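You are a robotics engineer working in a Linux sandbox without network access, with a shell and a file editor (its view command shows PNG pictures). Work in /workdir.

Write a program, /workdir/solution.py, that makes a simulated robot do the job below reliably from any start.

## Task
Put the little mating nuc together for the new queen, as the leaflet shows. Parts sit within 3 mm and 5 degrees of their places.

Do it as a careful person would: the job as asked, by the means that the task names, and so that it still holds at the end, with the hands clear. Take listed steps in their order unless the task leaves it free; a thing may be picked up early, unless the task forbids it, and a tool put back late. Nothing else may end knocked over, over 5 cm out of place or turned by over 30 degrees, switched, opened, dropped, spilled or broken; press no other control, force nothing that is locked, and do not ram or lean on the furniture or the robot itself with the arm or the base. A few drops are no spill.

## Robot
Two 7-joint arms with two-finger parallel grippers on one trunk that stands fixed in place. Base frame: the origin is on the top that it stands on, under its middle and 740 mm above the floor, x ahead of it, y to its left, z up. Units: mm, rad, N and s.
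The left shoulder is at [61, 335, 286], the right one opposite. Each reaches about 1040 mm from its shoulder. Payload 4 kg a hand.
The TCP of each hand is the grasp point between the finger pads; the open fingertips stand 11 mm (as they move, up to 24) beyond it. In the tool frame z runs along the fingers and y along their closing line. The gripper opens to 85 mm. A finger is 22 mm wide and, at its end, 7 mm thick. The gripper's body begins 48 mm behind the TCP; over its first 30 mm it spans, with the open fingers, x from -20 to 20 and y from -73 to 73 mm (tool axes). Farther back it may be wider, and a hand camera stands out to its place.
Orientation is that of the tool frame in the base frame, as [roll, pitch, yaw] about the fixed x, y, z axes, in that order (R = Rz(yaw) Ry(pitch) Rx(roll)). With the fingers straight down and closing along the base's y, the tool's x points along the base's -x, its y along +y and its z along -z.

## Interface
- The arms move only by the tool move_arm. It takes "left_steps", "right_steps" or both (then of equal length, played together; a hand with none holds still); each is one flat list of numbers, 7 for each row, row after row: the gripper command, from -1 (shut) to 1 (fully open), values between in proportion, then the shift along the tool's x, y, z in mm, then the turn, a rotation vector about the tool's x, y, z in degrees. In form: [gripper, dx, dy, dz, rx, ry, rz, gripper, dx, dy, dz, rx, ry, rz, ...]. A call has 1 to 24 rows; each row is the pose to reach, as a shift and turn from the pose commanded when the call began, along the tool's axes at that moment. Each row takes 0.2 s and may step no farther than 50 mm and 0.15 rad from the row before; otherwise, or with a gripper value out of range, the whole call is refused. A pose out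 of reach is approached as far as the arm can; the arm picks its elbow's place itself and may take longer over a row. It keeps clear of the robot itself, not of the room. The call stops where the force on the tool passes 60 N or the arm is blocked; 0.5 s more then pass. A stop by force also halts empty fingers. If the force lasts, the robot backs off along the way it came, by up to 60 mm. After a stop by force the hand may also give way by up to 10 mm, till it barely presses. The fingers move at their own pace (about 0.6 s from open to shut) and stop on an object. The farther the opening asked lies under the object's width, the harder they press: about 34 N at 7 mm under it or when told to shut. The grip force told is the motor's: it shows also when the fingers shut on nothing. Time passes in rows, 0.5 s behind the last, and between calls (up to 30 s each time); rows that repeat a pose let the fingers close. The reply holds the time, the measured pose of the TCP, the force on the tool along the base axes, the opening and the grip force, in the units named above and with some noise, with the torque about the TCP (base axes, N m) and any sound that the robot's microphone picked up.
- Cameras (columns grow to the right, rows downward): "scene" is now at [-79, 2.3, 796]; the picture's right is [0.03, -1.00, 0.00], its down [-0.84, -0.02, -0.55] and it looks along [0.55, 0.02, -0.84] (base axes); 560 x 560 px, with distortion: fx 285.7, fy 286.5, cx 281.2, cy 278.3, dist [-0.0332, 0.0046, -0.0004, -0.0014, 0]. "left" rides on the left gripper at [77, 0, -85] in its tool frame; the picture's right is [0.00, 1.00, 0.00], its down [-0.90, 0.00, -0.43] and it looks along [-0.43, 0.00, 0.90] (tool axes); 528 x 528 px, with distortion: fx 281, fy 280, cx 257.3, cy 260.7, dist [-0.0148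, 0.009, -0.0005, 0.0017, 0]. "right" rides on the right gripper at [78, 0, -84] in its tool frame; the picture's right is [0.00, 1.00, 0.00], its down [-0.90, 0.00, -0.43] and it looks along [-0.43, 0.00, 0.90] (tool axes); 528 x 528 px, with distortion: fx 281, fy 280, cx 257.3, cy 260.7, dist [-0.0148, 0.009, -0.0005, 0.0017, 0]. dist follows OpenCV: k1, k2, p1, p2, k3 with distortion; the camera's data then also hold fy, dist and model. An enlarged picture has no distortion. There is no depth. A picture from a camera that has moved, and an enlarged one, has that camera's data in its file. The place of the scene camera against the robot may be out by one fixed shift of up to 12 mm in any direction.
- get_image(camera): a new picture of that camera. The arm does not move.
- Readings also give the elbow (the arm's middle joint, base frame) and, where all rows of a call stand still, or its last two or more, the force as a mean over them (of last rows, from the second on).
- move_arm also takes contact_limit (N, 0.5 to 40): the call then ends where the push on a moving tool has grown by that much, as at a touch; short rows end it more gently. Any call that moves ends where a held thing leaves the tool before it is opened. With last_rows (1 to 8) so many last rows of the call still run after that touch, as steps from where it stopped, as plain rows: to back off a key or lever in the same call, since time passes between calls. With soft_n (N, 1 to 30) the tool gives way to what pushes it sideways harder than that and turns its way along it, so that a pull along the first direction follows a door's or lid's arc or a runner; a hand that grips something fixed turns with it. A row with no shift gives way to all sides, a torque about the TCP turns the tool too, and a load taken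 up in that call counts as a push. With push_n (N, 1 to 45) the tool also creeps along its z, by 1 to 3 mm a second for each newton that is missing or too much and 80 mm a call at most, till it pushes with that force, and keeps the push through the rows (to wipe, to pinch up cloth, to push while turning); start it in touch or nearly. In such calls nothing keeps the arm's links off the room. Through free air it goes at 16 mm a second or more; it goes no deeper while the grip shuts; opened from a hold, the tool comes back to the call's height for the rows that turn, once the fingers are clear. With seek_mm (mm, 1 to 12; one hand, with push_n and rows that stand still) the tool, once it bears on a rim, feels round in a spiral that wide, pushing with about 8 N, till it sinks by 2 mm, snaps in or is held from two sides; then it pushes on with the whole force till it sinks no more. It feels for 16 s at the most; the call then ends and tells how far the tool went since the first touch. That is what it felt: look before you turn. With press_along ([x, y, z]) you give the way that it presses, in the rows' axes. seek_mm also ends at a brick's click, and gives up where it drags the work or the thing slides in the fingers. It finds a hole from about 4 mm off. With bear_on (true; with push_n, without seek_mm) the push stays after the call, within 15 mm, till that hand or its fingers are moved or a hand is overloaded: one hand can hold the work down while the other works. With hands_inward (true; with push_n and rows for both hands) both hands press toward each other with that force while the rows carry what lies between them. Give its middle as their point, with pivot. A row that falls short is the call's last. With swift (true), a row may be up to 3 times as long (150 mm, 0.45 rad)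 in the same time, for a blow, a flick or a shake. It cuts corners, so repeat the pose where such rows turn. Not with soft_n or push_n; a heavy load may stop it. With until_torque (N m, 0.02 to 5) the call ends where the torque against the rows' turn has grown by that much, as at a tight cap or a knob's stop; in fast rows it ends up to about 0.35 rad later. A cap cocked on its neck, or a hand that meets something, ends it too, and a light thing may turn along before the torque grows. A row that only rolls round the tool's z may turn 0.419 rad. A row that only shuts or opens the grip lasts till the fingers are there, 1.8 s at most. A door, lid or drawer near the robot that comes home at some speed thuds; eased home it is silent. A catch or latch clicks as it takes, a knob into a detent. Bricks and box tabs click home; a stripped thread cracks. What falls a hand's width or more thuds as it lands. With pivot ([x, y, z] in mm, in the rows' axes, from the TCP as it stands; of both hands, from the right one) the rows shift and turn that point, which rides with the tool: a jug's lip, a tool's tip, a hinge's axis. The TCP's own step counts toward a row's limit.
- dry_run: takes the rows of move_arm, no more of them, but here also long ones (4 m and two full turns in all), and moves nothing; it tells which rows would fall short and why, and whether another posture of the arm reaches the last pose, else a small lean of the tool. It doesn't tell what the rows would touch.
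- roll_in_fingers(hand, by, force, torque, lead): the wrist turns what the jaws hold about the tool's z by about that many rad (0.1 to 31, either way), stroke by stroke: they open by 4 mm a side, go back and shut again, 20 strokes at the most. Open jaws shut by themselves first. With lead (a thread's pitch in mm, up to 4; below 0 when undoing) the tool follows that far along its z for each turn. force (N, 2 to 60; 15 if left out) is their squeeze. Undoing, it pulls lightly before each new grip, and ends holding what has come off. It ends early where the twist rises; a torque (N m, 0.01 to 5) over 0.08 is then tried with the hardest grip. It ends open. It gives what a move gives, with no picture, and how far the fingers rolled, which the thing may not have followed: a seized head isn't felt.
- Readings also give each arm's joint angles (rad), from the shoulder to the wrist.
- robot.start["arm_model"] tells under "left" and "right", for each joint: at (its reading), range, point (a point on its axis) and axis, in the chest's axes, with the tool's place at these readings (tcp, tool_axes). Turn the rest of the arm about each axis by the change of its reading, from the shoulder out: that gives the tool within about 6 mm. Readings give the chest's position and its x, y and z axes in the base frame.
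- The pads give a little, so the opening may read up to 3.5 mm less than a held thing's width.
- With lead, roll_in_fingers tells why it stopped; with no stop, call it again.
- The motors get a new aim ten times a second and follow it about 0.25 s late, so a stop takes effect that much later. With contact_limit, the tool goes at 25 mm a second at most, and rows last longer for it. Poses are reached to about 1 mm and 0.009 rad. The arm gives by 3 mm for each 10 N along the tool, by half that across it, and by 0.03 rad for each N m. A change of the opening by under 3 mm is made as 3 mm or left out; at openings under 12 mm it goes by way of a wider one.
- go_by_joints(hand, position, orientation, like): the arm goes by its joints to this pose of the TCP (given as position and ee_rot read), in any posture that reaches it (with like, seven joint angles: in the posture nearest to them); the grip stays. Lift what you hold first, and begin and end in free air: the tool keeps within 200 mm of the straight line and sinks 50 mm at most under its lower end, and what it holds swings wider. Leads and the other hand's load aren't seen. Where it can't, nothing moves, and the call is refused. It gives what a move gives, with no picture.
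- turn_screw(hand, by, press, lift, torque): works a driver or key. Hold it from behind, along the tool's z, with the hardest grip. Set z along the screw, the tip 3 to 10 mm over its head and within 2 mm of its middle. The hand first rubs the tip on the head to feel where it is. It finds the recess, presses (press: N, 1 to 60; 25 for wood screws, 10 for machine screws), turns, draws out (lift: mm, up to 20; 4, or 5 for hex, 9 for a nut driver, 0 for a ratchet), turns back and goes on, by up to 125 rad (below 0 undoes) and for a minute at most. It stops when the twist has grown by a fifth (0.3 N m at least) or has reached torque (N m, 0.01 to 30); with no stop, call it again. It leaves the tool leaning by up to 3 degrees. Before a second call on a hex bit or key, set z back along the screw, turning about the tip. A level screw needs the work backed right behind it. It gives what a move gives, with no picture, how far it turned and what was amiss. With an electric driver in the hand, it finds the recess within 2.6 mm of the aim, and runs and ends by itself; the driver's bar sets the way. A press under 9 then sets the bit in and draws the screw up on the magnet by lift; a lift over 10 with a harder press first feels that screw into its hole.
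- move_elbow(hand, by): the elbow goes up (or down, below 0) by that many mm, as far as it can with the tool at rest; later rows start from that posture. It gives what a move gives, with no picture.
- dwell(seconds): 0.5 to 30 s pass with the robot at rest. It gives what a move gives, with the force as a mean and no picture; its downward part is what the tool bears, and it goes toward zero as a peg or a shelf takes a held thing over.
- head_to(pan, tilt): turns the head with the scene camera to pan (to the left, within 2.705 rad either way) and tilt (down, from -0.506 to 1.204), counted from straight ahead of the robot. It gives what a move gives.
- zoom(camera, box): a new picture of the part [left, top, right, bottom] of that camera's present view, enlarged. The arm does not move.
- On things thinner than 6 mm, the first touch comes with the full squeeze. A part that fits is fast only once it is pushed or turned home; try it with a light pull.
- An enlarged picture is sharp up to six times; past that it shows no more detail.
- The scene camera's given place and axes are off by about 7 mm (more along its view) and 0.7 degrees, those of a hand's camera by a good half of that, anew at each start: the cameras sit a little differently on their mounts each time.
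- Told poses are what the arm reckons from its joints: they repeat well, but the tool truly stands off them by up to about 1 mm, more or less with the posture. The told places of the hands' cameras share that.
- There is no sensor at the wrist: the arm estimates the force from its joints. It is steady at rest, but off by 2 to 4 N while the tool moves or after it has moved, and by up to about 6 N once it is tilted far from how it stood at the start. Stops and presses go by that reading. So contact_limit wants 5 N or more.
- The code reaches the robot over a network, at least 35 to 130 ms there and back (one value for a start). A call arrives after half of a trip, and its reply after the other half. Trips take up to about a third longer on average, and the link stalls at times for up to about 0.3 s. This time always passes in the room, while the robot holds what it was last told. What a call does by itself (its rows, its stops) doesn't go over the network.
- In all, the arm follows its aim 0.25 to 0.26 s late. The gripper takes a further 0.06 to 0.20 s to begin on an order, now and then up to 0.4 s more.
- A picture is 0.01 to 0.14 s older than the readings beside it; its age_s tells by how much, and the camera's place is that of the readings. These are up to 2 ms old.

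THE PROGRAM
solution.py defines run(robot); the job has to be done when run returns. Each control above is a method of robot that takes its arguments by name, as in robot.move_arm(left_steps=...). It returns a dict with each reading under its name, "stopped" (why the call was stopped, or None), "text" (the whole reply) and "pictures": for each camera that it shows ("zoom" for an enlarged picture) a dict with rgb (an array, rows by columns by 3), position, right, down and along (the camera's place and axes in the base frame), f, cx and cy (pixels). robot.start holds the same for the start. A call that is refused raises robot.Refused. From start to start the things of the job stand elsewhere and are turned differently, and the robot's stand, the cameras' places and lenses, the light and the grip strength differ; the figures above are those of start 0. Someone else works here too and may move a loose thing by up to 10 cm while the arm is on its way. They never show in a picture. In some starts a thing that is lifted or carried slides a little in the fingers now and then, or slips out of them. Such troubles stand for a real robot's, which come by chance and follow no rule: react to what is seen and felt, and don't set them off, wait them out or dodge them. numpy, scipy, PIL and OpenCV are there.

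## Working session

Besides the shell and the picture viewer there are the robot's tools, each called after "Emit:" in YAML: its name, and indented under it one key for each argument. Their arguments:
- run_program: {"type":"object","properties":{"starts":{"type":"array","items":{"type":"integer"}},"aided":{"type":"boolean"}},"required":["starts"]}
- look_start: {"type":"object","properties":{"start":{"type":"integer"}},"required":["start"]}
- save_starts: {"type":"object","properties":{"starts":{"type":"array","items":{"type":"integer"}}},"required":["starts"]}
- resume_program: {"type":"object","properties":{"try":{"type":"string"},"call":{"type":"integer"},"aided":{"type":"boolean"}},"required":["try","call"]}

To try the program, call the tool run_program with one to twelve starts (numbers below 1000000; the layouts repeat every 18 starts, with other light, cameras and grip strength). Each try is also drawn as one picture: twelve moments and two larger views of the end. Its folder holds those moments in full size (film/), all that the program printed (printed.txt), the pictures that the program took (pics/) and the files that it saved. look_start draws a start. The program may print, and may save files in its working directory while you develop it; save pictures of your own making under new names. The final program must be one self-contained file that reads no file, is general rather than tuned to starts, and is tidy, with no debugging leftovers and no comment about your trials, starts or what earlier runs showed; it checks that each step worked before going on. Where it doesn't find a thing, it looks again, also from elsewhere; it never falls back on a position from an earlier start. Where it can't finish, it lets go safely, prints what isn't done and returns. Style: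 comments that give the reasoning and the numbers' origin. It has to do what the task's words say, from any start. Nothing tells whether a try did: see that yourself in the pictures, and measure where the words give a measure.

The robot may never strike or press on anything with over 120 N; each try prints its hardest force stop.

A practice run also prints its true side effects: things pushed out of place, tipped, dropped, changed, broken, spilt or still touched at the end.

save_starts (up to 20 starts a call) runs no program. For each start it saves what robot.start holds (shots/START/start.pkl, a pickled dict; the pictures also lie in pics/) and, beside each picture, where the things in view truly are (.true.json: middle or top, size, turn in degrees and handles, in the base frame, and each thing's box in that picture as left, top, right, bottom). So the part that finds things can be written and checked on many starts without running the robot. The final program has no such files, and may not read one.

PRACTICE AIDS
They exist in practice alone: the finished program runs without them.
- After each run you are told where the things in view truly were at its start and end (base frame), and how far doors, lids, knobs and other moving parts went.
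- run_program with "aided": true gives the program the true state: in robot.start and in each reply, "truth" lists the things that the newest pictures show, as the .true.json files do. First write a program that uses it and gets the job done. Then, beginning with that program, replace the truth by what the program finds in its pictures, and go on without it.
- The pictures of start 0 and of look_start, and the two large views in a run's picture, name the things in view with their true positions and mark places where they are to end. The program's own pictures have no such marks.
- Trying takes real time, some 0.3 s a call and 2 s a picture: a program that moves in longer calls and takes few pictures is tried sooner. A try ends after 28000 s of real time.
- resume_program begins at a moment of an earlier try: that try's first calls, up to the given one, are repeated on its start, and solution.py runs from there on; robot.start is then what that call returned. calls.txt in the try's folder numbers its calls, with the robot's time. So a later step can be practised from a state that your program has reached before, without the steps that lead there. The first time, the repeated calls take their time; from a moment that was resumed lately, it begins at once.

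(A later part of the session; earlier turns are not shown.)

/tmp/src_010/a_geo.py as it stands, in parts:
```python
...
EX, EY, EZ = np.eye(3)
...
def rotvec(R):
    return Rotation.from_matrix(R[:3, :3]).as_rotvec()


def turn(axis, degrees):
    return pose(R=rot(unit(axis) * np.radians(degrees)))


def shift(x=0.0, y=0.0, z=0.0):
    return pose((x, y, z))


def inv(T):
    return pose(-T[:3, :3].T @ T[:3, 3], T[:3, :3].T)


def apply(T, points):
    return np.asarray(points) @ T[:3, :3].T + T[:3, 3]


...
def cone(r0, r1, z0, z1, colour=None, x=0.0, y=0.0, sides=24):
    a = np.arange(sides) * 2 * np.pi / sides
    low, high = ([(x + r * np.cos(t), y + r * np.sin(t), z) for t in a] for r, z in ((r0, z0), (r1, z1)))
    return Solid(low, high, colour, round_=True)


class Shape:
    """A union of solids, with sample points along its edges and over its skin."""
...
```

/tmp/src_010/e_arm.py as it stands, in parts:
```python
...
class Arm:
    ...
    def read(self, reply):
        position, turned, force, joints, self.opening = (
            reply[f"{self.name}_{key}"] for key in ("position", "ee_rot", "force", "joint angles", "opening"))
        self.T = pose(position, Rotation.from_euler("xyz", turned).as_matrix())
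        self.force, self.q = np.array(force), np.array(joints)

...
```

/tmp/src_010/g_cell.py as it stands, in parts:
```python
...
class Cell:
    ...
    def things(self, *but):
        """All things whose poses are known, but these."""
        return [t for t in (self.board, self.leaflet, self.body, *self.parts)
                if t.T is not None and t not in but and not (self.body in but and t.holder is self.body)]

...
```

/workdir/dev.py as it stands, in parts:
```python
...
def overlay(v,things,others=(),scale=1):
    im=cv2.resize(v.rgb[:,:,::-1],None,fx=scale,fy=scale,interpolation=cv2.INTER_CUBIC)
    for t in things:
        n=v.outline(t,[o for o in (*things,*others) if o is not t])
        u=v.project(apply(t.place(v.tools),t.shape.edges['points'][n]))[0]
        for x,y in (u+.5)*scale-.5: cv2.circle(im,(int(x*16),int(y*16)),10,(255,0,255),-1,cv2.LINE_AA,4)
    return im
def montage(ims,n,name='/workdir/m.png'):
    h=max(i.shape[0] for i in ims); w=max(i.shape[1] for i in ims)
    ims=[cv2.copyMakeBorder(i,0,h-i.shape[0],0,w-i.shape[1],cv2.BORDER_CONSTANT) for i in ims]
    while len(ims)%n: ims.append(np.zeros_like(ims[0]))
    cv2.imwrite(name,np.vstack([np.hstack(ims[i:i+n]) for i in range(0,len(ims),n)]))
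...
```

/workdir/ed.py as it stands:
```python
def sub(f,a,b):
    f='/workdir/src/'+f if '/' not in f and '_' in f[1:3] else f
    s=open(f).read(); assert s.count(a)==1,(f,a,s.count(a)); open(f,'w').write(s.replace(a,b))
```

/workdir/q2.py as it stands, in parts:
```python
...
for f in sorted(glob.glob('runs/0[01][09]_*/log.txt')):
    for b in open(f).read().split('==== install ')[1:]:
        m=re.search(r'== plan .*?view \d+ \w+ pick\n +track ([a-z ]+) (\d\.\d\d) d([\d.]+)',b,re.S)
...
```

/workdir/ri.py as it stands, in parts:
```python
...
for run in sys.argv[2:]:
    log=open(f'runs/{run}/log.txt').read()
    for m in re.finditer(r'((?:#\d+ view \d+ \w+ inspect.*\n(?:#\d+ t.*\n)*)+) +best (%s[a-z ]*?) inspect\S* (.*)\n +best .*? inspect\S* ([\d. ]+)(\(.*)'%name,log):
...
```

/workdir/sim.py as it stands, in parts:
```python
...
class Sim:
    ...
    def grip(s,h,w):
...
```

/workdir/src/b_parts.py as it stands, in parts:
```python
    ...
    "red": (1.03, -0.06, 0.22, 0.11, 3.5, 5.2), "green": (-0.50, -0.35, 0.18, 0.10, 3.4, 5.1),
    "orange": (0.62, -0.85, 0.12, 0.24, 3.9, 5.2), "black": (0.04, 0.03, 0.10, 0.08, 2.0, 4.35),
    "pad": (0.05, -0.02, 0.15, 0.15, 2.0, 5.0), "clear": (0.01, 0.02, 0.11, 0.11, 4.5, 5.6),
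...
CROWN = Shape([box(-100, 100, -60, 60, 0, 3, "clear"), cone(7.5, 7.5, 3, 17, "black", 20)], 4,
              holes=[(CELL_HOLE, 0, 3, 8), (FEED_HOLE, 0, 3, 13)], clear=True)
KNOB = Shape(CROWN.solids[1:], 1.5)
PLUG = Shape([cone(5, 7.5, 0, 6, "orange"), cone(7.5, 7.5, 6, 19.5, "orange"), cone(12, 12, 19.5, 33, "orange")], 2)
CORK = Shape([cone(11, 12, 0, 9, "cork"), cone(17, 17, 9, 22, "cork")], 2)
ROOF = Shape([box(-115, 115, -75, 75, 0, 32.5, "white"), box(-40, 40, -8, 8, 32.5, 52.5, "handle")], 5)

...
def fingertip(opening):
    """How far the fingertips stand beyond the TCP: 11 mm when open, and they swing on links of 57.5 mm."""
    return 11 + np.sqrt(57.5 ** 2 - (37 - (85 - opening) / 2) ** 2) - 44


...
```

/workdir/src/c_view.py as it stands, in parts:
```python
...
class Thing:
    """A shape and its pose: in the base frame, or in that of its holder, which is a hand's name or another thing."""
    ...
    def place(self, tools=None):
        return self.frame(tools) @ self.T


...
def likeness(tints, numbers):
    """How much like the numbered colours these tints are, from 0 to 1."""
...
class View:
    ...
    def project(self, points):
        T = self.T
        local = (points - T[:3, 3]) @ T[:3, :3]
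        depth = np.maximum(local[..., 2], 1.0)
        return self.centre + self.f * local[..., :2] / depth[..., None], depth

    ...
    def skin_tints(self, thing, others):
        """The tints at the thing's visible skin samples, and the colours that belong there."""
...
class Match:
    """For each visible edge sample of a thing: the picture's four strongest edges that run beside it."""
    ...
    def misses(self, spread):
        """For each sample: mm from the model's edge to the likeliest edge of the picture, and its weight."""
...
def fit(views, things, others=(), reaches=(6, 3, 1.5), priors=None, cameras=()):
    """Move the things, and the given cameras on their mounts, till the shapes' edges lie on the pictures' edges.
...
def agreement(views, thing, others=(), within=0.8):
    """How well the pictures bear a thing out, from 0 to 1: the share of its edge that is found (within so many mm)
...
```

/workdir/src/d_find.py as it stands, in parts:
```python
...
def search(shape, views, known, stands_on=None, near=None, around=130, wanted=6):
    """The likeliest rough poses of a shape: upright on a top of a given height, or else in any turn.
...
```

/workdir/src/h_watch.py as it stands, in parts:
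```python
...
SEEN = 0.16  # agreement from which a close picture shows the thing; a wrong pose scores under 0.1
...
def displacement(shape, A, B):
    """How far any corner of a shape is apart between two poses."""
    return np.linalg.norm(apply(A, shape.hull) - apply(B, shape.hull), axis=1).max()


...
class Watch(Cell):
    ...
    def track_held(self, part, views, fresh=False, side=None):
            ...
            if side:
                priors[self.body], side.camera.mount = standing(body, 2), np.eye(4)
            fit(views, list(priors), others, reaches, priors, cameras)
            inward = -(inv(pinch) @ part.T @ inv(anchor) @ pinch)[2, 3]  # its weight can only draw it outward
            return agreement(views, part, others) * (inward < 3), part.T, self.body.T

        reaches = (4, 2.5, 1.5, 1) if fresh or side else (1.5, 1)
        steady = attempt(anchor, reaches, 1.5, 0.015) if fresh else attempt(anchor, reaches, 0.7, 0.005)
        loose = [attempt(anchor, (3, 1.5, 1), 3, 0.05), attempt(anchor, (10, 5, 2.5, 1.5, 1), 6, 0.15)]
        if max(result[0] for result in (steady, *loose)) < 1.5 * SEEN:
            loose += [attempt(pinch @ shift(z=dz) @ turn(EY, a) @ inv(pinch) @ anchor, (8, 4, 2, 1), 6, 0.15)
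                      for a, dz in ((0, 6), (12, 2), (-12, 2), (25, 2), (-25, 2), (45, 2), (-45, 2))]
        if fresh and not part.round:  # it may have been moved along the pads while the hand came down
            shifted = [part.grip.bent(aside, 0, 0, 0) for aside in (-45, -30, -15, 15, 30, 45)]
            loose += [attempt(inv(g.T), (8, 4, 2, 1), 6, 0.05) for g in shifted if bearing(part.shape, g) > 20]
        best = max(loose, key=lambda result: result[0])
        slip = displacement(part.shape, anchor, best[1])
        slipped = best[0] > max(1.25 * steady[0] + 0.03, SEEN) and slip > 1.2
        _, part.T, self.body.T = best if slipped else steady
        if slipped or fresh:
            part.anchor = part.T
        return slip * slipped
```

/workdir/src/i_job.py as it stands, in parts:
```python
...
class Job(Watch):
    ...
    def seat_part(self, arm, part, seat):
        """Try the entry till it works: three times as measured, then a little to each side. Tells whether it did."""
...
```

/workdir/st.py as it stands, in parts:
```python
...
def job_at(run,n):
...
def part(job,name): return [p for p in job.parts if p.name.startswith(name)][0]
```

View /workdir/m.png

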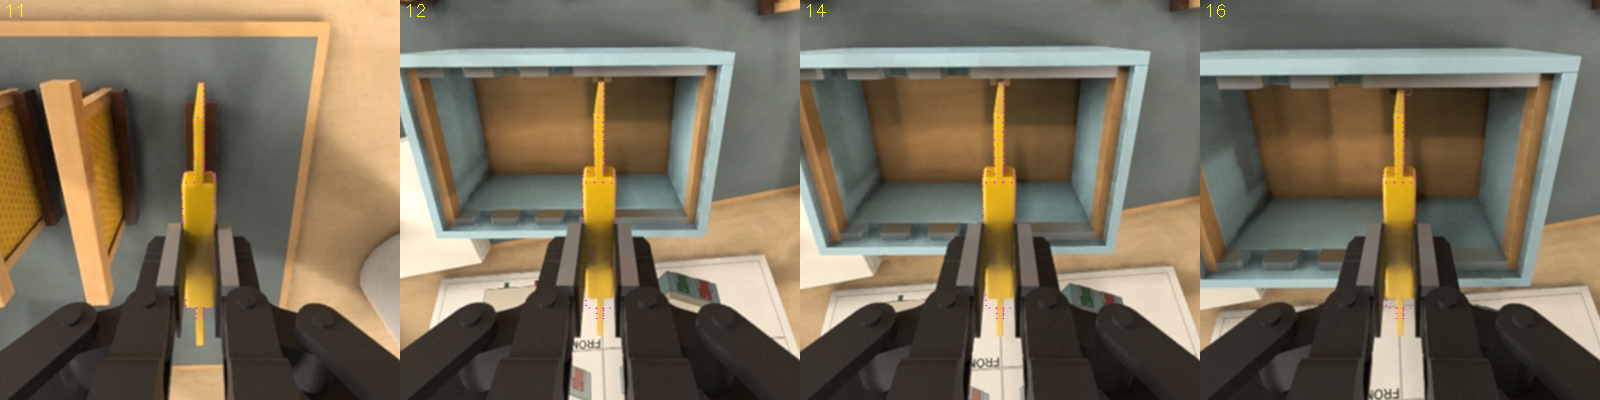

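```bash
cd /workdir; export OMP_NUM_THREADS=1 OPENBLAS_NUM_THREADS=1; cat > q4.py <<'E'
# statistics of the slip test over stored runs
from st import *
import re
def paired(views,part,others,A,B):
    n=a=b=0
    for v in views:
        part.T=A; mA=Match(v,part,others,1.6); part.T=B; mB=Match(v,part,others,1.6)
        if not(mA.count and mB.count): continue
        wB=mB.misses(.8)[1]; part.T=A; wA=mA.misses(.8)[1]
        _,i,j=np.intersect1d(mA.numbers,mB.numbers,return_indices=True)
        d=np.abs(np.sum((mA.pixels[i]-mB.pixels[j])*mA.across[i],1))*mA.mm[i]>1.2
        n+=d.sum(); a+=wA[i][d].sum(); b+=wB[j][d].sum()
    return n,a,b
for run in sys.argv[1:]:
    log=open(f'runs/{run}/log.txt').read()
    for k,blk in enumerate(log.split('==== install ')[1:]):
        ms=list(re.finditer(r'view (\d+) \w+ sight<seat_part.*\n +track ([a-z ]+) (\d\.\d\d) d([\d.]+) (SLIP [\d.]+)? *slid',blk))[:1]
        ent=re.findall(r'ENTRY [a-z ]+ (\w+) \(\S+ \S+ (\S+)\|',blk)
        for m in ms:
            n=int(m[1]); job,v=job_at(run,n); p=[q for q in job.parts if q.held][0]; kk=3+job.parts.index(p); anchor=v.state[kk][0]; others=job.things(p)
            def attempt(start,reaches,slide,swing):
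                p.T=start; fit([v],[p],others,reaches,{p:(start,[slide,.3,slide,.004,swing,swing if p.shape is CROWN else .004])}); return agreement([v],p,others),p.T
            st_=attempt(anchor,(1.5,1),.7,.005); best=max([attempt(anchor,(3,1.5,1),3,.05),attempt(anchor,(10,5,2.5,1.5,1),6,.15),attempt(shift(z=5)@anchor,(3,1.5,1),3,.05)],key=lambda r:r[0])
            d=displacement(p.shape,anchor,best[1]); pinch=shift(z=fingertip(p.grip.width)-5); rel=inv(pinch)@best[1]@inv(anchor)@pinch
            print(run[4:],n,m[2][:8],'%.2f %.2f r%.2f'%(st_[0],best[0],best[0]/st_[0]),'d%.1f'%d,'x%.1f z%.1f a%.1f'%(rel[0,3],rel[2,3],np.degrees(rotvec(rel)[1])),'pair n%d %.0f %.0f'%paired([v],p,others,st_[1],best[1]),m[5] or '',ent[:2],flush=True)
E
R=($(ls runs | grep "^0\(08\|09\|10\)_")); python q4.py ${R[@]:0:15} > /tmp/a.txt 2>&1 & python q4.py ${R[@]:15} > /tmp/b.txt 2>&1; wait; cat /tmp/a.txt /tmp/b.txt > /tmp/slips.txt; wc -l /tmp/slips.txt; awk '{d=substr($0,index($0," d")+2)+0; if (d>1.5) print}' /tmp/slips.txt | sed 's/start//; s/[][(),'"'"']//g' | sort -t r -k1 | cut -c1-130 | awk '{match($0,/ r[0-9.]+/); print substr($0,RSTART+2,4), $0}' | sort -n | cut -c6- | tail -70
```

```text
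201 /tmp/slips.txt
41 38 comb fra 0.39 0.39 r1.00 d2.0 x1.4 z-0.4 a-0.9 pair n8 4 4  True 0.3
41 46 comb fra 0.42 0.42 r1.00 d1.6 x1.3 z-0.1 a-0.7 pair n8 5 5  True 0.8
24 44 comb fra 0.53 0.54 r1.01 d2.6 x-1.0 z1.6 a-0.5 pair n3 1 3  True 0.2
24 80 crown bo 0.63 0.64 r1.01 d2.1 x0.1 z-1.1 a0.4 pair n0 0 0  True -0.8
43 63 comb fra 0.52 0.53 r1.01 d4.4 x-0.8 z4.1 a0.2 pair n0 0 0  True -0.0
18 58 vent sli 0.38 0.39 r1.02 d1.6 x1.2 z-0.8 a-0.6 pair n0 0 0  True -0.7
25 36 comb fra 0.46 0.46 r1.02 d3.9 x1.0 z3.6 a-0.1 pair n8 3 4  True -0.2
29 28 comb fra 0.44 0.45 r1.02 d3.1 x1.6 z0.4 a-2.1 pair n8 3 4  True -0.3
41 119 crown bo 0.65 0.67 r1.02 d2.3 x0.0 z0.5 a-1.1 pair n0 0 0  True 0.4
41 54 comb fra 0.36 0.37 r1.02 d2.1 x-1.1 z1.4 a-0.2 pair n0 0 0  True 0.1
43 91 entrance 0.45 0.46 r1.02 d1.6 x1.0 z-1.0 a-0.6 pair n0 0 0  True -1.6
24 72 entrance 0.52 0.54 r1.03 d2.0 x1.3 z-1.3 a-0.6 pair n0 0 0  True -0.7
26 39 comb fra 0.45 0.46 r1.03 d1.9 x1.4 z-0.4 a-0.7 pair n8 6 5  True 0.1
26 47 comb fra 0.42 0.43 r1.03 d2.1 x-1.0 z1.5 a-0.2 pair n0 0 0  True 0.1
30 73 vent sli 0.44 0.45 r1.03 d1.6 x0.1 z-1.5 a0.4 pair n0 0 0  True -0.8
24 58 vent sli 0.43 0.45 r1.04 d2.2 x2.0 z0.1 a-1.7 pair n18 4 5  True -1.8
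28 114 entrance 0.63 0.66 r1.04 d2.0 x0.8 z-1.8 a0.0 pair n0 0 0  True -1.2
38 31 comb fra 0.38 0.39 r1.04 d1.9 x1.4 z0.1 a-1.1 pair n8 3 4  True -0.8
20 36 comb fra 0.52 0.55 r1.05 d1.9 x1.7 z-0.4 a-0.3 pair n8 4 4  True 0.3
26 89 cork 0.41 0.43 r1.05 d2.8 x-1.6 z2.1 a-0.5 pair n0 0 0  True -0.2
31 30 comb fra 0.49 0.51 r1.05 d1.8 x1.5 z-0.2 a-0.7 pair n8 2 4  True -0.3
31 60 vent sli 0.43 0.45 r1.05 d2.0 x1.8 z-0.2 a-1.4 pair n12 4 2  True -3.0
40 186 cork 0.44 0.46 r1.05 d2.2 x-1.3 z1.5 a0.8 pair n0 0 0  True 0.0
40 72 comb fra 0.45 0.48 r1.05 d2.7 x1.0 z0.8 a-1.7 pair n4 2 4  True -0.3
18 93 cell plu 0.25 0.27 r1.06 d2.1 x-1.3 z1.5 a0.1 pair n0 0 0  True -1.2
19 89 vent sli 0.32 0.34 r1.06 d1.6 x1.0 z0.8 a-1.6 pair n18 5 5  False -5.9 False 4.6
26 75 entrance 0.46 0.48 r1.06 d2.0 x1.1 z-1.4 a-0.6 pair n0 0 0  True -1.8
31 46 comb fra 0.51 0.54 r1.06 d1.9 x-1.0 z1.5 a-0.1 pair n0 0 0  True 0.4
33 206 cork 0.39 0.41 r1.06 d3.8 x-1.9 z3.2 a-0.3 pair n0 0 0  True -0.5
38 51 comb fra 0.53 0.56 r1.06 d2.2 x0.9 z-0.2 a0.8 pair n0 0 0  True -0.4
43 136 cell plu 0.20 0.21 r1.06 d1.9 x-1.1 z1.2 a-0.8 pair n0 0 0  True -1.2
19 81 comb fra 0.44 0.47 r1.07 d2.8 x1.8 z-0.8 a0.6 pair n8 5 6  True -1.2
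24 93 cell plu 0.25 0.27 r1.07 d3.8 x-2.0 z3.2 a-0.1 pair n0 0 0  True -0.5
25 28 comb fra 0.49 0.52 r1.07 d1.7 x1.5 z0.1 a-0.6 pair n8 3 5  True -0.0
28 135 cell plu 0.23 0.25 r1.07 d4.0 x-2.4 z3.0 a0.9 pair n0 0 0  True -0.6
29 36 comb fra 0.43 0.46 r1.07 d2.2 x1.7 z0.4 a-0.9 pair n8 2 4  True 0.9
36 94 entrance 0.43 0.46 r1.07 d2.1 x1.9 z0.0 a-1.5 pair n12 2 1  True -0.3
40 88 comb fra 0.40 0.43 r1.07 d1.6 x1.2 z0.3 a-0.7 pair n8 3 5  True -0.9
18 86 cork 0.41 0.44 r1.08 d2.4 x-1.5 z1.7 a0.4 pair n0 0 0  True 0.4
28 41 comb fra 0.57 0.62 r1.08 d2.1 x-1.1 z1.6 a-0.1 pair n0 0 0  True 0.1
31 80 entrance 0.50 0.54 r1.08 d3.2 x1.9 z-2.3 a-0.7 pair n0 0 0  True -1.8
32 84 entrance 0.42 0.45 r1.08 d2.8 x1.7 z-1.9 a-0.9 pair n0 0 0  True -1.6
41 98 vent sli 0.34 0.37 r1.08 d2.2 x2.0 z-0.1 a-1.6 pair n12 2 1  True -0.5
28 33 comb fra 0.39 0.42 r1.09 d1.8 x1.6 z-0.1 a-0.7 pair n8 4 4  True -0.2
30 231 cell plu 0.33 0.36 r1.09 d2.4 x-1.5 z1.4 a1.3 pair n0 0 0  False -5.0 False -4.2
33 93 vent sli 0.51 0.56 r1.09 d2.3 x2.0 z-0.3 a-1.4 pair n12 2 3  True -1.4
32 105 cell plu 0.22 0.24 r1.10 d1.6 x-0.7 z1.1 a-0.7 pair n0 0 0  True -0.8
35 113 cell plu 0.34 0.37 r1.10 d3.6 x-1.9 z2.9 a-0.4 pair n0 0 0  True -0.9
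23 93 cell plu 0.24 0.27 r1.11 d2.4 x-1.5 z1.6 a1.1 pair n0 0 0  True -0.0
25 96 cell plu 0.44 0.49 r1.11 d3.4 x-2.1 z2.7 a-0.0 pair n0 0 0  True -0.9
27 207 cell plu 0.23 0.26 r1.11 d4.1 x-2.2 z3.4 a0.2 pair n0 0 0  False 8.1 False 8.4
22 52 comb fra 0.42 0.47 r1.12 d1.6 x-0.8 z-0.5 a-0.3 pair n3 0 1  True 0.3
40 80 comb fra 0.34 0.38 r1.12 d4.9 x-0.5 z-2.5 a1.1 pair n3 1 2  True -0.0
22 38 comb fra 0.39 0.44 r1.13 d3.2 x-2.6 z1.2 a-0.2 pair n15 3 11  True -0.2
25 83 crown bo 0.54 0.61 r1.13 d7.1 x0.4 z-0.4 a3.5 pair n42 22 33  True 0.3
33 213 cell plu 0.39 0.44 r1.13 d3.4 x-1.6 z2.4 a-1.0 pair n0 0 0  True -1.5
36 116 cell plu 0.26 0.30 r1.14 d2.2 x-0.8 z1.5 a-1.5 pair n0 0 0  True -0.4
34 98 cell plu 0.31 0.37 r1.17 d5.0 x-2.4 z4.2 a-0.5 pair n0 0 0  True -0.8
41 132 cell plu 0.24 0.29 r1.18 d4.3 x-2.3 z3.4 a-0.7 pair n0 0 0  True -1.0
19 145 cell plu 0.24 0.28 r1.19 d4.1 x-2.2 z3.5 a0.1 pair n0 0 0  False 7.4 False 6.7
33 12 queen ex 0.36 0.43 r1.19 d5.3 x0.1 z5.2 a0.1 pair n11 0 4  False 4.5 False 4.4
31 101 cell plu 0.31 0.39 r1.26 d4.3 x-2.6 z3.1 a1.1 pair n0 0 0  True -1.1
29 93 cell plu 0.26 0.33 r1.29 d3.0 x-1.3 z1.7 a-2.2 pair n0 0 0  True -0.9
33 178 crown bo 0.50 0.70 r1.38 d10.0 x-0.8 z2.4 a3.1 pair n26 3 24 SLIP 8.8 False 5.4 False 5.2
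26 96 cell plu 0.17 0.25 r1.48 d4.4 x-2.2 z3.0 a-1.9 pair n0 0 0 SLIP 4.4 True 1.4
32 64 vent sli 0.18 0.40 r2.19 d3.6 x0.6 z3.2 a0.6 pair n42 6 28 SLIP 2.7 True 0.4
43 21 feeder 0.26 0.57 r2.23 d5.1 x0.2 z4.9 a-0.5 pair n164 33 120 SLIP 5.1 False -1.3 True -0.3
32 20 feeder 0.25 0.58 r2.27 d4.7 x0.3 z4.4 a0.5 pair n180 40 138 SLIP 4.7 True 0.0
25 55 entrance 0.18 0.49 r2.64 d4.5 x0.5 z1.3 a2.9 pair n30 0 27 SLIP 4.5 True -0.2
19 124 entrance 0.11 0.36 r3.25 d5.9 x1.0 z3.9 a2.3 pair n42 4 26 SLIP 5.5 True 0.3
```

```bash
cd /workdir; export OMP_NUM_THREADS=1 OPENBLAS_NUM_THREADS=1; cat >> src/c_view.py <<'E'


def own_edges(views, thing, others, A, B):
    """For two poses of a thing: how many of its edge samples are found in places where the other pose has no edge."""
    counts = np.zeros(2)
    for view in views:
        pair = [Match(view, Thing(thing.shape, T, thing.holder), [t for t in others if t is not thing], 1.6)
                for T in (A, B)]
        for i, (mine, theirs) in enumerate((pair, pair[::-1])):
            if mine.count and theirs.count:
                way = (mine.pixels[:, None] - theirs.pixels) * mine.mm[:, None, None]
                shared = (np.linalg.norm(way, axis=2) < thing.shape.gap) & (np.abs(np.sum(way * theirs.across, 2)) < 1.2)
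                counts[i] += mine.misses(0.8)[1][~shared.any(1)].sum()
    return counts
E
python - <<'E'
s=open('q4.py').read()
s=s.replace("""'pair n%d %.0f %.0f'%paired([v],p,others,st_[1],best[1])""","""'pair n%d %.0f %.0f'%paired([v],p,others,st_[1],best[1]),'own %.1f %.1f'%tuple(own_edges([v],p,others,st_[1],best[1]))""")
s=s.replace("sight<seat_part.*","(?:sight<seat_part|try_entry<seat).*").replace(",blk))[:1]",",blk)); ms=ms[:1]+ms[1:][-1:]")
s=s.replace("attempt(shift(z=5)@anchor,(3,1.5,1),3,.05)]","attempt(shift(z=5)@anchor,(3,1.5,1),3,.05)]+([attempt(pinch@shift(z=dz)@turn(EY,a)@inv(pinch)@anchor,(8,4,2,1),6,.15) for a,dz in ((0,6),(12,2),(-12,2),(25,2),(-25,2),(45,2),(-45,2))] if st_[0]<.24 else [])")
s=s.replace("            def attempt","            pinch=shift(z=fingertip(p.grip.width)-5)\n            def attempt")
open('q4.py','w').write(s)
E
R=($(ls runs | grep "^0\(08\|09\|10\)_")); python q4.py ${R[@]:0:19} > /tmp/a.txt 2>&1 & python q4.py ${R[@]:19} > /tmp/b.txt 2>&1; wait; cat /tmp/a.txt /tmp/b.txt > /tmp/slips.txt; wc -l /tmp/slips.txt; cat > q5.py <<'E'
import re
L=[]
for l in open('/tmp/slips.txt'):
    m=re.search(r' r([\d.]+) d([\d.]+).* own (\S+) (\S+)',l)
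    if m and float(m[2])>1.2 and (float(m[4])>1.5*float(m[3])+1.5 or float(m[1])>1.22): L.append((float(m[4])/(float(m[3])+1),re.sub(r"[\[\](),']|start","",l.strip())))
for r,l in sorted(L): print('%.1f'%r,l[:125])
E
python q5.py
```

```text
310 /tmp/slips.txt
0.0 19 235 cell plu 0.11 0.15 r1.42 d3.0 x-1.0 z2.3 a2.6 pair n0 0 0 own 0.0 0.0  False 11.8 True 2.1
0.0 19 423 cork 0.11 0.30 r2.61 d8.3 x1.4 z4.1 a14.1 pair n18 3 11 own 9.1 0.0 SLIP 11.2 False 5.4
0.0 29 93 cell plu 0.26 0.33 r1.29 d3.0 x-1.3 z1.7 a-2.2 pair n0 0 0 own 0.0 0.0  True -0.9
0.0 31 101 cell plu 0.31 0.39 r1.26 d4.3 x-2.6 z3.1 a1.1 pair n0 0 0 own 0.0 0.0  True -1.1
0.4 27 266 cell plu 0.10 0.14 r1.36 d20.5 x2.4 z2.9 a-46.1 pair n30 5 11 own 4.7 2.4 SLIP 24.0 False 8.1 False 8.4
0.5 41 115 entrance 0.39 0.49 r1.24 d2.3 x1.2 z1.8 a0.6 pair n18 6 9 own 9.0 5.1  True -0.1
1.0 19 133 entrance 0.20 0.26 r1.26 d1.3 x-1.0 z-0.6 a1.1 pair n6 1 4 own 3.6 4.4  True 0.3
1.2 28 138 cell plu 0.16 0.21 r1.27 d11.1 x1.4 z2.7 a-25.7 pair n36 13 18 own 13.2 17.6  True -0.6
1.6 41 135 cell plu 0.17 0.19 r1.13 d21.4 x2.1 z-0.9 a-46.5 pair n34 15 17 own 10.5 18.0  True -1.0
1.6 36 119 cell plu 0.18 0.20 r1.10 d21.6 x1.6 z-1.0 a-47.6 pair n36 15 18 own 10.3 18.0  True -0.4
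1.6 43 139 cell plu 0.13 0.14 r1.07 d21.9 x1.5 z-0.5 a-48.0 pair n36 13 16 own 9.0 16.5  True -1.2
1.8 25 96 cell plu 0.44 0.49 r1.11 d3.4 x-2.1 z2.7 a-0.0 pair n0 0 0 own 0.0 1.8  True -0.9
1.9 35 116 cell plu 0.35 0.40 r1.14 d2.9 x-1.2 z1.4 a4.5 pair n8 3 6 own 2.2 6.0  True -0.9
1.9 24 44 comb fra 0.53 0.54 r1.01 d2.6 x-1.0 z1.6 a-0.5 pair n3 1 3 own 0.5 2.9  True 0.2
1.9 19 60 comb fra 0.46 0.49 r1.07 d5.0 x-1.6 z3.5 a1.2 pair n4 1 3 own 0.8 3.5  True -0.2
1.9 36 70 comb fra 0.57 0.65 r1.14 d4.5 x-2.6 z-3.3 a0.8 pair n4 1 4 own 1.0 3.9  False 6.5 False 11.3
2.3 40 76 comb fra 0.35 0.40 r1.15 d1.7 x-1.4 z0.2 a0.6 pair n4 1 3 own 0.5 3.4  True -0.3
2.3 22 38 comb fra 0.39 0.44 r1.13 d3.2 x-2.6 z1.2 a-0.2 pair n15 3 11 own 2.9 9.0  True -0.2
2.5 43 67 comb fra 0.40 0.45 r1.12 d4.6 x-0.3 z4.2 a0.4 pair n0 0 0 own 0.0 2.5  True -0.0
2.9 19 222 cell plu 0.13 0.20 r1.53 d3.6 x-1.1 z2.4 a4.6 pair n12 2 9 own 2.0 8.7 SLIP 21.1 False 7.4 False 6.7
3.5 26 96 cell plu 0.17 0.26 r1.53 d4.4 x-2.0 z2.6 a-2.8 pair n4 1 4 own 0.4 4.9 SLIP 4.4 True 1.4
4.2 32 64 vent sli 0.18 0.40 r2.20 d3.1 x1.2 z2.5 a0.3 pair n42 6 28 own 6.0 29.5 SLIP 2.7 True 0.4
4.4 33 17 queen ex 0.36 0.43 r1.19 d5.3 x0.1 z5.2 a0.1 pair n11 0 4 own 0.1 4.8  False 4.5 False 4.4
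4.8 33 12 queen ex 0.36 0.43 r1.19 d5.3 x0.1 z5.2 a0.1 pair n11 0 4 own 0.1 5.3  False 4.5 False 4.4
5.1 33 178 crown bo 0.50 0.70 r1.38 d10.0 x-0.8 z2.4 a3.1 pair n26 3 24 own 3.7 23.9 SLIP 8.8 False 5.4 False 5.2
5.8 19 70 comb fra 0.41 0.43 r1.05 d3.7 x-2.2 z-0.2 a2.6 pair n0 0 0 own 0.0 5.8  True 0.0
6.0 41 50 comb fra 0.39 0.44 r1.13 d3.0 x-2.4 z0.6 a1.2 pair n0 0 0 own 0.0 6.0  True 0.8
6.9 43 21 feeder 0.26 0.57 r2.23 d5.1 x0.2 z4.9 a-0.5 pair n164 33 120 own 11.9 89.2 SLIP 5.1 False -1.3 True -0.3
7.9 32 20 feeder 0.25 0.58 r2.27 d4.7 x0.3 z4.4 a0.5 pair n180 40 138 own 10.6 91.1 SLIP 4.7 True 0.0
23.1 19 124 entrance 0.11 0.36 r3.29 d5.7 x-0.4 z2.6 a4.0 pair n30 0 25 own 0.4 32.4 SLIP 5.5 True 0.3
23.7 25 55 entrance 0.18 0.49 r2.65 d4.7 x-0.3 z2.1 a3.3 pair n30 0 27 own 0.4 33.2 SLIP 4.5 True -0.2
```

```bash
cd /workdir; export OMP_NUM_THREADS=1 OPENBLAS_NUM_THREADS=1; cat > q6.py <<'E'
from st import *
import re
name=sys.argv[1]; D=[]
for run in sorted(r[5:] for r in glob.glob('runs/009_*')):
    log=open(f'runs/{run}/log.txt').read()
    for blk in log.split('==== install ')[1:]:
        if not blk.startswith(name): continue
        m=re.search(r'view (\d+) \w+ sight<try_entry',blk)
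        if m:
            job,v=job_at(run,int(m[1])); p=part(job,name); p.T=v.state[3+job.parts.index(p)][0]; D.append((job,v,p,p.T)); break
ims=[]
for job,v,p,T in D[:8]:
    im=overlay(v,[p],job.things(),2); c,dep=v.project(apply(p.place(v.tools),p.shape.middle)); r=2*28*v.f/dep
    ims.append(cv2.warpAffine(im,np.array([[200/r,0,200-2*c[0]*200/r],[0,200/r,200-2*c[1]*200/r]]),(400,400)))
    t,c=v.skin_tints(p,job.things(p)); print(np.percentile(t,[10,50,90],axis=0).T.ravel(),'like %.2f'%likeness(t,c).mean(),'agree %.2f'%agreement([v],p,job.things()))
montage(ims,4)
E
python q6.py cell
```

```text
[ 0.48  0.66  0.73 -1.1  -0.56 -0.23  3.26  4.02  4.59] like 0.54 agree 0.30
[ 0.38  0.59  0.7  -1.4  -0.85 -0.13  4.25  4.76  4.97] like 0.55 agree 0.26
[ 0.48  0.65  0.73 -1.18 -0.74 -0.25  3.64  4.25  4.59] like 0.58 agree 0.28
[ 0.62  0.68  0.71 -1.32 -0.98 -0.61  3.98  4.42  4.57] like 0.78 agree 0.42
[ 0.44  0.66  0.7  -1.21 -0.84 -0.21  4.    4.53  4.77] like 0.57 agree 0.26
[ 0.57  0.69  0.73 -1.48 -0.95 -0.46  3.69  4.12  4.37] like 0.57 agree 0.25
[ 0.59  0.68  0.71 -1.23 -0.98 -0.64  3.58  4.08  4.39] like 0.66 agree 0.35
[ 0.38  0.63  0.69 -1.11 -0.62 -0.15  4.19  4.62  4.99] like 0.58 agree 0.29
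```

View /workdir/m.png

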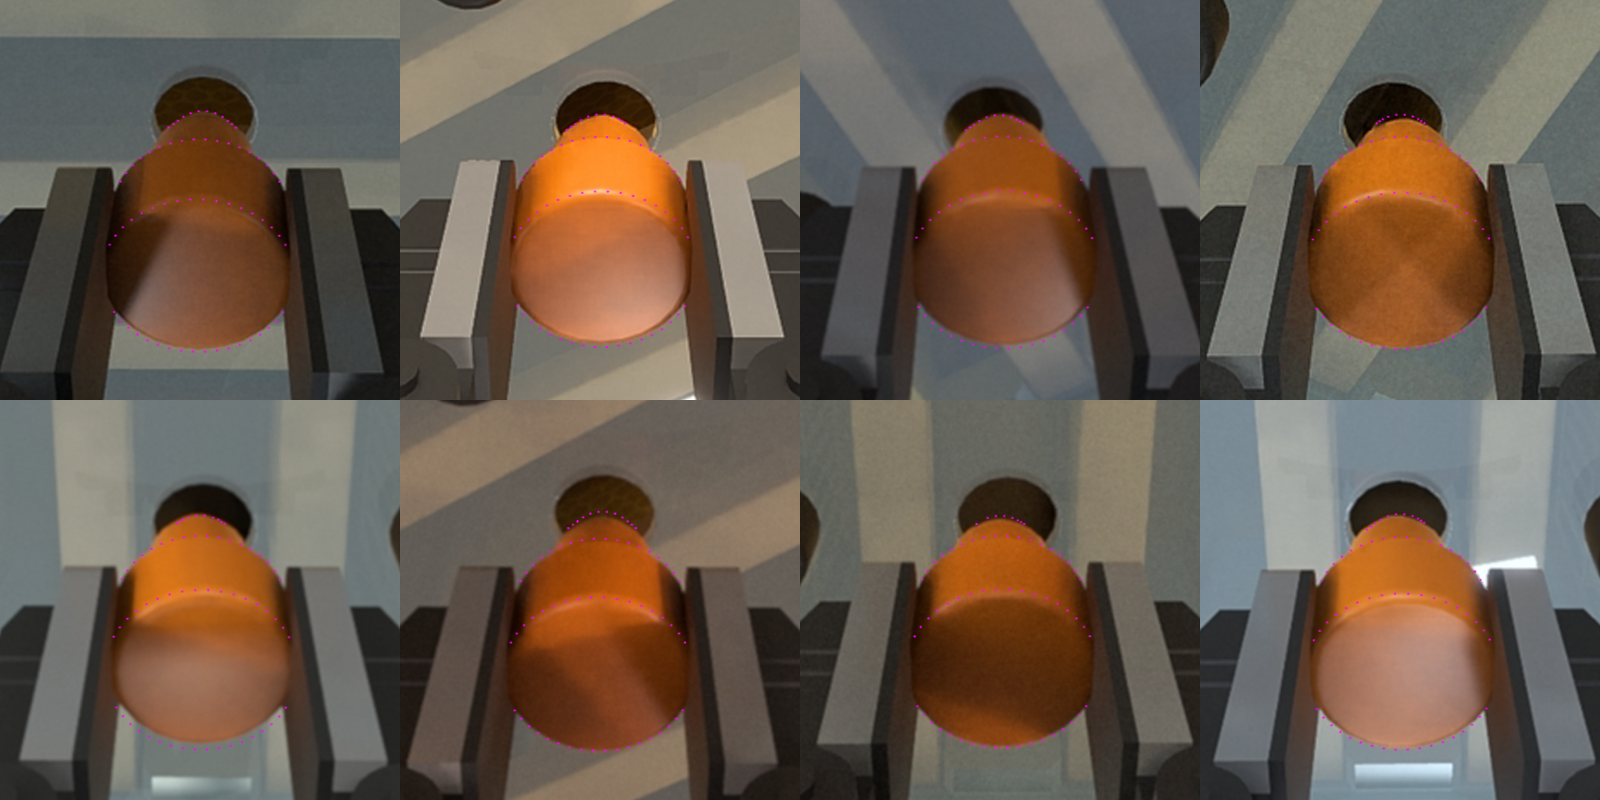

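```bash
cd /workdir; export OMP_NUM_THREADS=1 OPENBLAS_NUM_THREADS=1; python - <<'E'
from ed import sub
sub('b_parts.py','"orange": (0.62, -0.85, 0.12, 0.24, 3.9, 5.2)','"orange": (0.64, -0.80, 0.11, 0.36, 3.4, 5.2)')
sub('b_parts.py','''PLUG = Shape([cone(5, 7.5, 0, 6, "orange"), cone(7.5, 7.5, 6, 19.5, "orange"), cone(12, 12, 19.5, 33, "orange")], 2)
CORK = Shape([cone(11, 12, 0, 9, "cork"), cone(17, 17, 9, 22, "cork")], 2)''','''PLUG = Shape([cone(5, 7.5, 0, 6, "orange"), cone(7.5, 7.5, 6, 19.5, "orange"),
              cone(11.8, 11.8, 19.5, 32.7, "orange")], 2)
CORK = Shape([cone(11, 12, 0, 9, "cork"), cone(16.8, 16.8, 9, 21.8, "cork")], 2)''')
sub('h_watch.py','''        loose = [attempt(anchor, (3, 1.5, 1), 3, 0.05), attempt(anchor, (10, 5, 2.5, 1.5, 1), 6, 0.15)]
''','''        loose = [attempt(anchor, (3, 1.5, 1), 3, 0.05), attempt(shift(z=4.5) @ anchor, (3, 1.5, 1), 3, 0.05),
                 attempt(anchor, (10, 5, 2.5, 1.5, 1), 6, 0.15)]
''')
sub('h_watch.py','''        slipped = best[0] > max(1.25 * steady[0] + 0.03, SEEN) and slip > 1.2
''','''        slipped = best[0] > max(1.15 * steady[0], SEEN) and slip > 1.2
        if slipped and best[0] < 1.6 * steady[0] + 0.05:  # most edges lie alike in both poses; the others must decide
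            old, new = own_edges(views, part, others, steady[1], best[1])
            slipped = new > 3.5 * (old + 1)
''')
E
python q6.py cell | cut -c60-; python q6.py cork; python lg.py 010_start19 13-13 40 | cut -c1-200 | grep -v "close_on\|jaws"
```

```text
e 0.78 agree 0.44
e 0.69 agree 0.36
e 0.79 agree 0.44
e 0.91 agree 0.55
e 0.74 agree 0.39
e 0.80 agree 0.42
e 0.92 agree 0.53
e 0.71 agree 0.38
[ 0.27  0.32  0.37 -0.4  -0.31 -0.2   3.97  4.38  4.7 ] like 0.75 agree 0.43
[ 0.27  0.32  0.36 -0.49 -0.31 -0.2   4.49  4.69  4.81] like 0.70 agree 0.38
[ 0.26  0.3   0.34 -0.37 -0.27 -0.2   4.38  4.59  4.85] like 0.75 agree 0.41
[ 0.28  0.33  0.38 -0.46 -0.35 -0.22  4.26  4.68  4.82] like 0.77 agree 0.41
[ 0.29  0.33  0.36 -0.41 -0.34 -0.26  4.2   4.51  4.69] like 0.89 agree 0.52
[ 0.31  0.35  0.39 -0.45 -0.39 -0.29  4.18  4.5   4.61] like 0.81 agree 0.47
[ 0.28  0.31  0.33 -0.38 -0.33 -0.25  3.98  4.38  4.55] like 0.87 agree 0.48
[ 0.3   0.34  0.37 -0.43 -0.36 -0.25  4.17  4.56  4.77] like 0.87 agree 0.51

vent slide
== plan vent slide left w 14 30 cost 0.4 (0.0 -15.5 86.5|180.0 0.0 -90.0) lean 2 0.2s
#241 t451 l travel n=3 err [ 0.3 0.1 -0.8] 0.34 F [ 0.5 2.4 -0.9] o29.6  v87l 0.46 d0.4 (537.8 -70.3 8.6|1.6 -0.1 45.0) inbody (-49.6 -100.8 -1.6|1.9 -0.2 -0.2)
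#244 t453 l feel_to n=5 err [-0.1 0. 0.1] 0.00 F [0.5 0.8 0.4] o29.6 
#246 t456 l feel_to n=4 err [-0.1 0. 0.9] 0.11 F [ 1.2 0.2 -1.1] o14.1 
#247 t457 l travel n=1 err [-0.7 0. -1.1] 0.06 F [ 1.2 0.8 -1. ] o14.1  v88l 0.34 d0.3 slid (-0.2 0.1 -0.3|-0.0 0.0 -0.0) inbody (-50.3 -100.5 37.5|1.8 -0.2 -0.2)
#249 t459 l travel n=8 err [0.6 0.2 0.3] 0.33 F [1.4 1.6 0.1] o14.1  v89l 0.32 d0.4 slid (-0.5 0.2 -0.4|-0.1 -0.0 -0.0) inbody (48.5 -72.9 123.5|0.3 -0.1 0.2) |b 0.32 d1.1
#251 t464 l feel_to<lower n=14 err [ 0.2 -0.2 0.2] 0.00 F [ 1.4 0.7 -0.1] o14.1  v90l v91l 0.30 d0.3 slid (-0.3 0.3 -0.3|-0.1 0.0 -0.0) inbody (47.8 -70.8 56.0|-0.0 0.1 0.2) |b 0.36 d0.5
#254 t466 l feel_to<lower n=6 err [-0.2 -0.5 -0.5] 0.11 F [1.3 1.7 0.4] o14.1  v92l 0.25 d0.3 slid (-0.2 0.1 -0.2|-0.0 0.0 -0.0) inbody (47.8 -70.6 39.5|0.2 0.1 0.1) |b 0.33 d0.8
#256 t468 l feel_to<lower n=6 err [-0. 0.3 0.5] 0.00 F [1. 1.1 0.3] o14.1 
#257 t470 l feel_to<lower n=6 err [-0.1 -0.5 4.1] 0.29 F [-0.9 1.7 6.4] o14.1  v93l 0.25 d6.9 SLIP 6.9 slid (-5.4 0.1 4.0|-0.0 3.9 -0.0) inbody (47.9 -70.9 2.1|-3.7 -0.1 0.5)
 ENTRY vent slide False (-0.1 -0.6 -5.9|-3.7 -0.1 0.5)
#259 t472 l rise_to n=6 err [ 0. 0.9 -3.8] 0.30 F [-0.2 0.1 -1.1] o14.1  v94l 0.35 d6.0 SLIP 6.0 slid (0.2 0.2 1.6|-0.1 -1.1 -0.0) inbody (48.2 -68.9 60.6|1.2 0.1 0.4) v95r |b 0.40 d1.4 0.18 d5.8 JOIN
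#263 t482 l feel_to n=2 err [ 0.2 -0.3 -0.4] 0.18 F [ 1. 0.7 -1.1] o14.1  v96l v97r |b 0.41 d1.0 0.28 d0.8 JOINT slid (-5.5 0.0 3.5|-0.0 3.8 -0.0) inbody (49.0 -71.3 63.3|0.0 -0.0 -0.3)
#266 t485 l feel_to<lower n=2 err [-0.6 0. 0.3] 0.20 F [1.7 0.3 1.4] o14.1  v98l v99l v100r |b 0.41 d2.0 0.30 d0.3 JOINT slid (-5.7 0.0 3.5|-0.0 3.8 -0.0) inbody (46.7 -68.4 55.1|0.1 0.1 -0.2)
#270 t492 l feel_to<lower n=2 err [ 0.1 -0.1 0. ] 0.16 F [ 1.1 0.9 -0.1] o14.1 
#271 t494 l feel_to<lower n=5 err [-0.3 0.9 1. ] 0.47 F [-0.1 1.6 0.9] o14.1  v101l v102r |b 0.40 d1.1 0.22 d0.5 JOINT slid (-5.4 0.1 3.7|-0.0 3.9 -0.0) inbody (49.1 -70.5 41.5|0.3 0.1 -0.3)
#274 t498 l feel_to<lower n=6 err [ 0.2 -0.1 1.6] 0.06 F [0.9 2. 0.9] o14.1 STOP 6
 ENTRY vent slide False (-0.0 -0.2 4.6|0.3 0.1 -0.3)
#275 t500 l rise_to n=5 err [-0.4 -0.8 -0.2] 0.75 F [ 1. 1.4 -1.7] o14.1  v103l v104r |b 0.40 d2.9 0.16 d0.4 JOINT slid (-5.1 -0.0 3.9|-0.0 4.0 -0.0) inbody (46.9 -70.5 60.8|-0.4 0.0 0.1)
#278 t506 l feel_to<lower n=2 err [ 0.5 0.4 -0.5] 0.14 F [ 1.1 0.9 -1.5] o14.1  v105l v106l v107r |b 0.40 d1.1 0.19 d0.8 JOINT slid (-4.6 -0.1 4.5|-0.0 3.9 0.0) inbody (48.5 -70.4 54.8|-0.3 0.1 0.1)
#282 t513 l feel_to<lower n=2 err [0. 0. 0.9] 0.13 F [ 1.6 0.4 -1.2] o14.1 
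#283 t515 l feel_to<lower n=5 err [-0.3 0.4 -0.3] 0.00 F [0.7 0.4 0.1] o14.1  v108l v109r |b 0.40 d0.9 0.20 d1.0 JOINT slid (-5.2 -0.0 3.7|-0.0 3.9 -0.0) inbody (48.1 -69.5 40.9|-0.4 0.0 0.1)
#286 t518 l feel_to<lower n=6 err [ 0. 0.6 -0.5] 0.26 F [0.1 2.1 0.6] o14.1 
#287 t520 l feel_to<lower n=6 err [-0.6 0.5 5.5] 0.13 F [-0.7 3.1 1.3] o14.1 STOP 6 v110l 0.26 d3.6 SLIP 3.5 slid (-3.8 0.1 6.6|-0.0 4.3 -0.0) inbody (48.0 -71.3 5.4|-0.6 0.0 0.1)
 ENTRY vent slide False (0.0 -1.0 -2.6|-0.6 0.0 0.1)
#289 t522 l rise_to n=6 err [ 0.2 -2. -0.4] 0.00 F [ 2. 1.2 -1.1] o14.1  v111l v112r |b 0.40 d1.3 0.39 d4.3 SLIP 4.3 JOINT slid (-0.5 -0.0 4.3|-0.0 0.3 -0.1) inbody (46.9 -70.0 64.5|3.4 -0.0 0.2)
#292 t526 l feel_to n=2 err [0. 1.1 0.9] 0.41 F [ 0.9 0.1 -0.8] o14.1  v113l v114r |b 0.42 d1.2 0.38 d0.1 JOINT slid (-0.5 -0.1 4.3|-0.0 0.3 -0.1) inbody (48.3 -69.2 62.6|0.1 0.4 0.3)
#295 t528 l feel_to<lower n=2 err [ 0.1 -0.5 -0.6] 0.17 F [1.4 0.8 0.5] o14.1  v115l v116l v117r |b 0.41 d1.2 0.31 d0.1 JOINT slid (-0.6 -0.1 4.2|-0.0 0.4 -0.1) inbody (47.5 -70.0 55.7|0.2 0.2 0.3)
#299 t531 l feel_to<lower n=2 err [0.7 0.2 0.5] 0.00 F [ 1.3 1.1 -0.2] o14.1 
#300 t533 l feel_to<lower n=5 err [-0.1 -0.3 -0.6] 0.13 F [0.6 0.6 0.9] o14.1  v118l v119r |b 0.40 d1.1 0.25 d0.1 JOINT slid (-0.5 -0.0 4.3|-0.0 0.3 -0.1) inbody (48.1 -69.7 39.4|0.1 0.3 0.3)
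#303 t537 l feel_to<lower n=6 err [-0.4 0.4 -0.4] 0.00 F [1.5 0.6 0.2] o14.1 
#304 t538 l feel_to<lower n=6 err [ 0.8 -0.5 5.4] 0.30 F [ 0.4 -0.1 6.6] o14.1  v120l 0.31 d0.4 slid (-0.7 -0.0 4.2|-0.0 0.3 -0.1) inbody (48.6 -70.4 8.5|-0.1 0.0 0.3)
 ENTRY vent slide (0.6 -0.1 0.5|-0.1 0.0 0.3)
#307 t542 l let_go n=4 err [ 0.3 0.3 -4.7] 0.30 F [ 0.4 0.7 -0.9] o85.1  v121l |b 0.29 d0.9 0.45 d2.0 (586.5 19.3 16.4|-0.2 -0.2 45.7) inbody (48.3 -71.0 6.6|0.1 -0.2 0.9)
```

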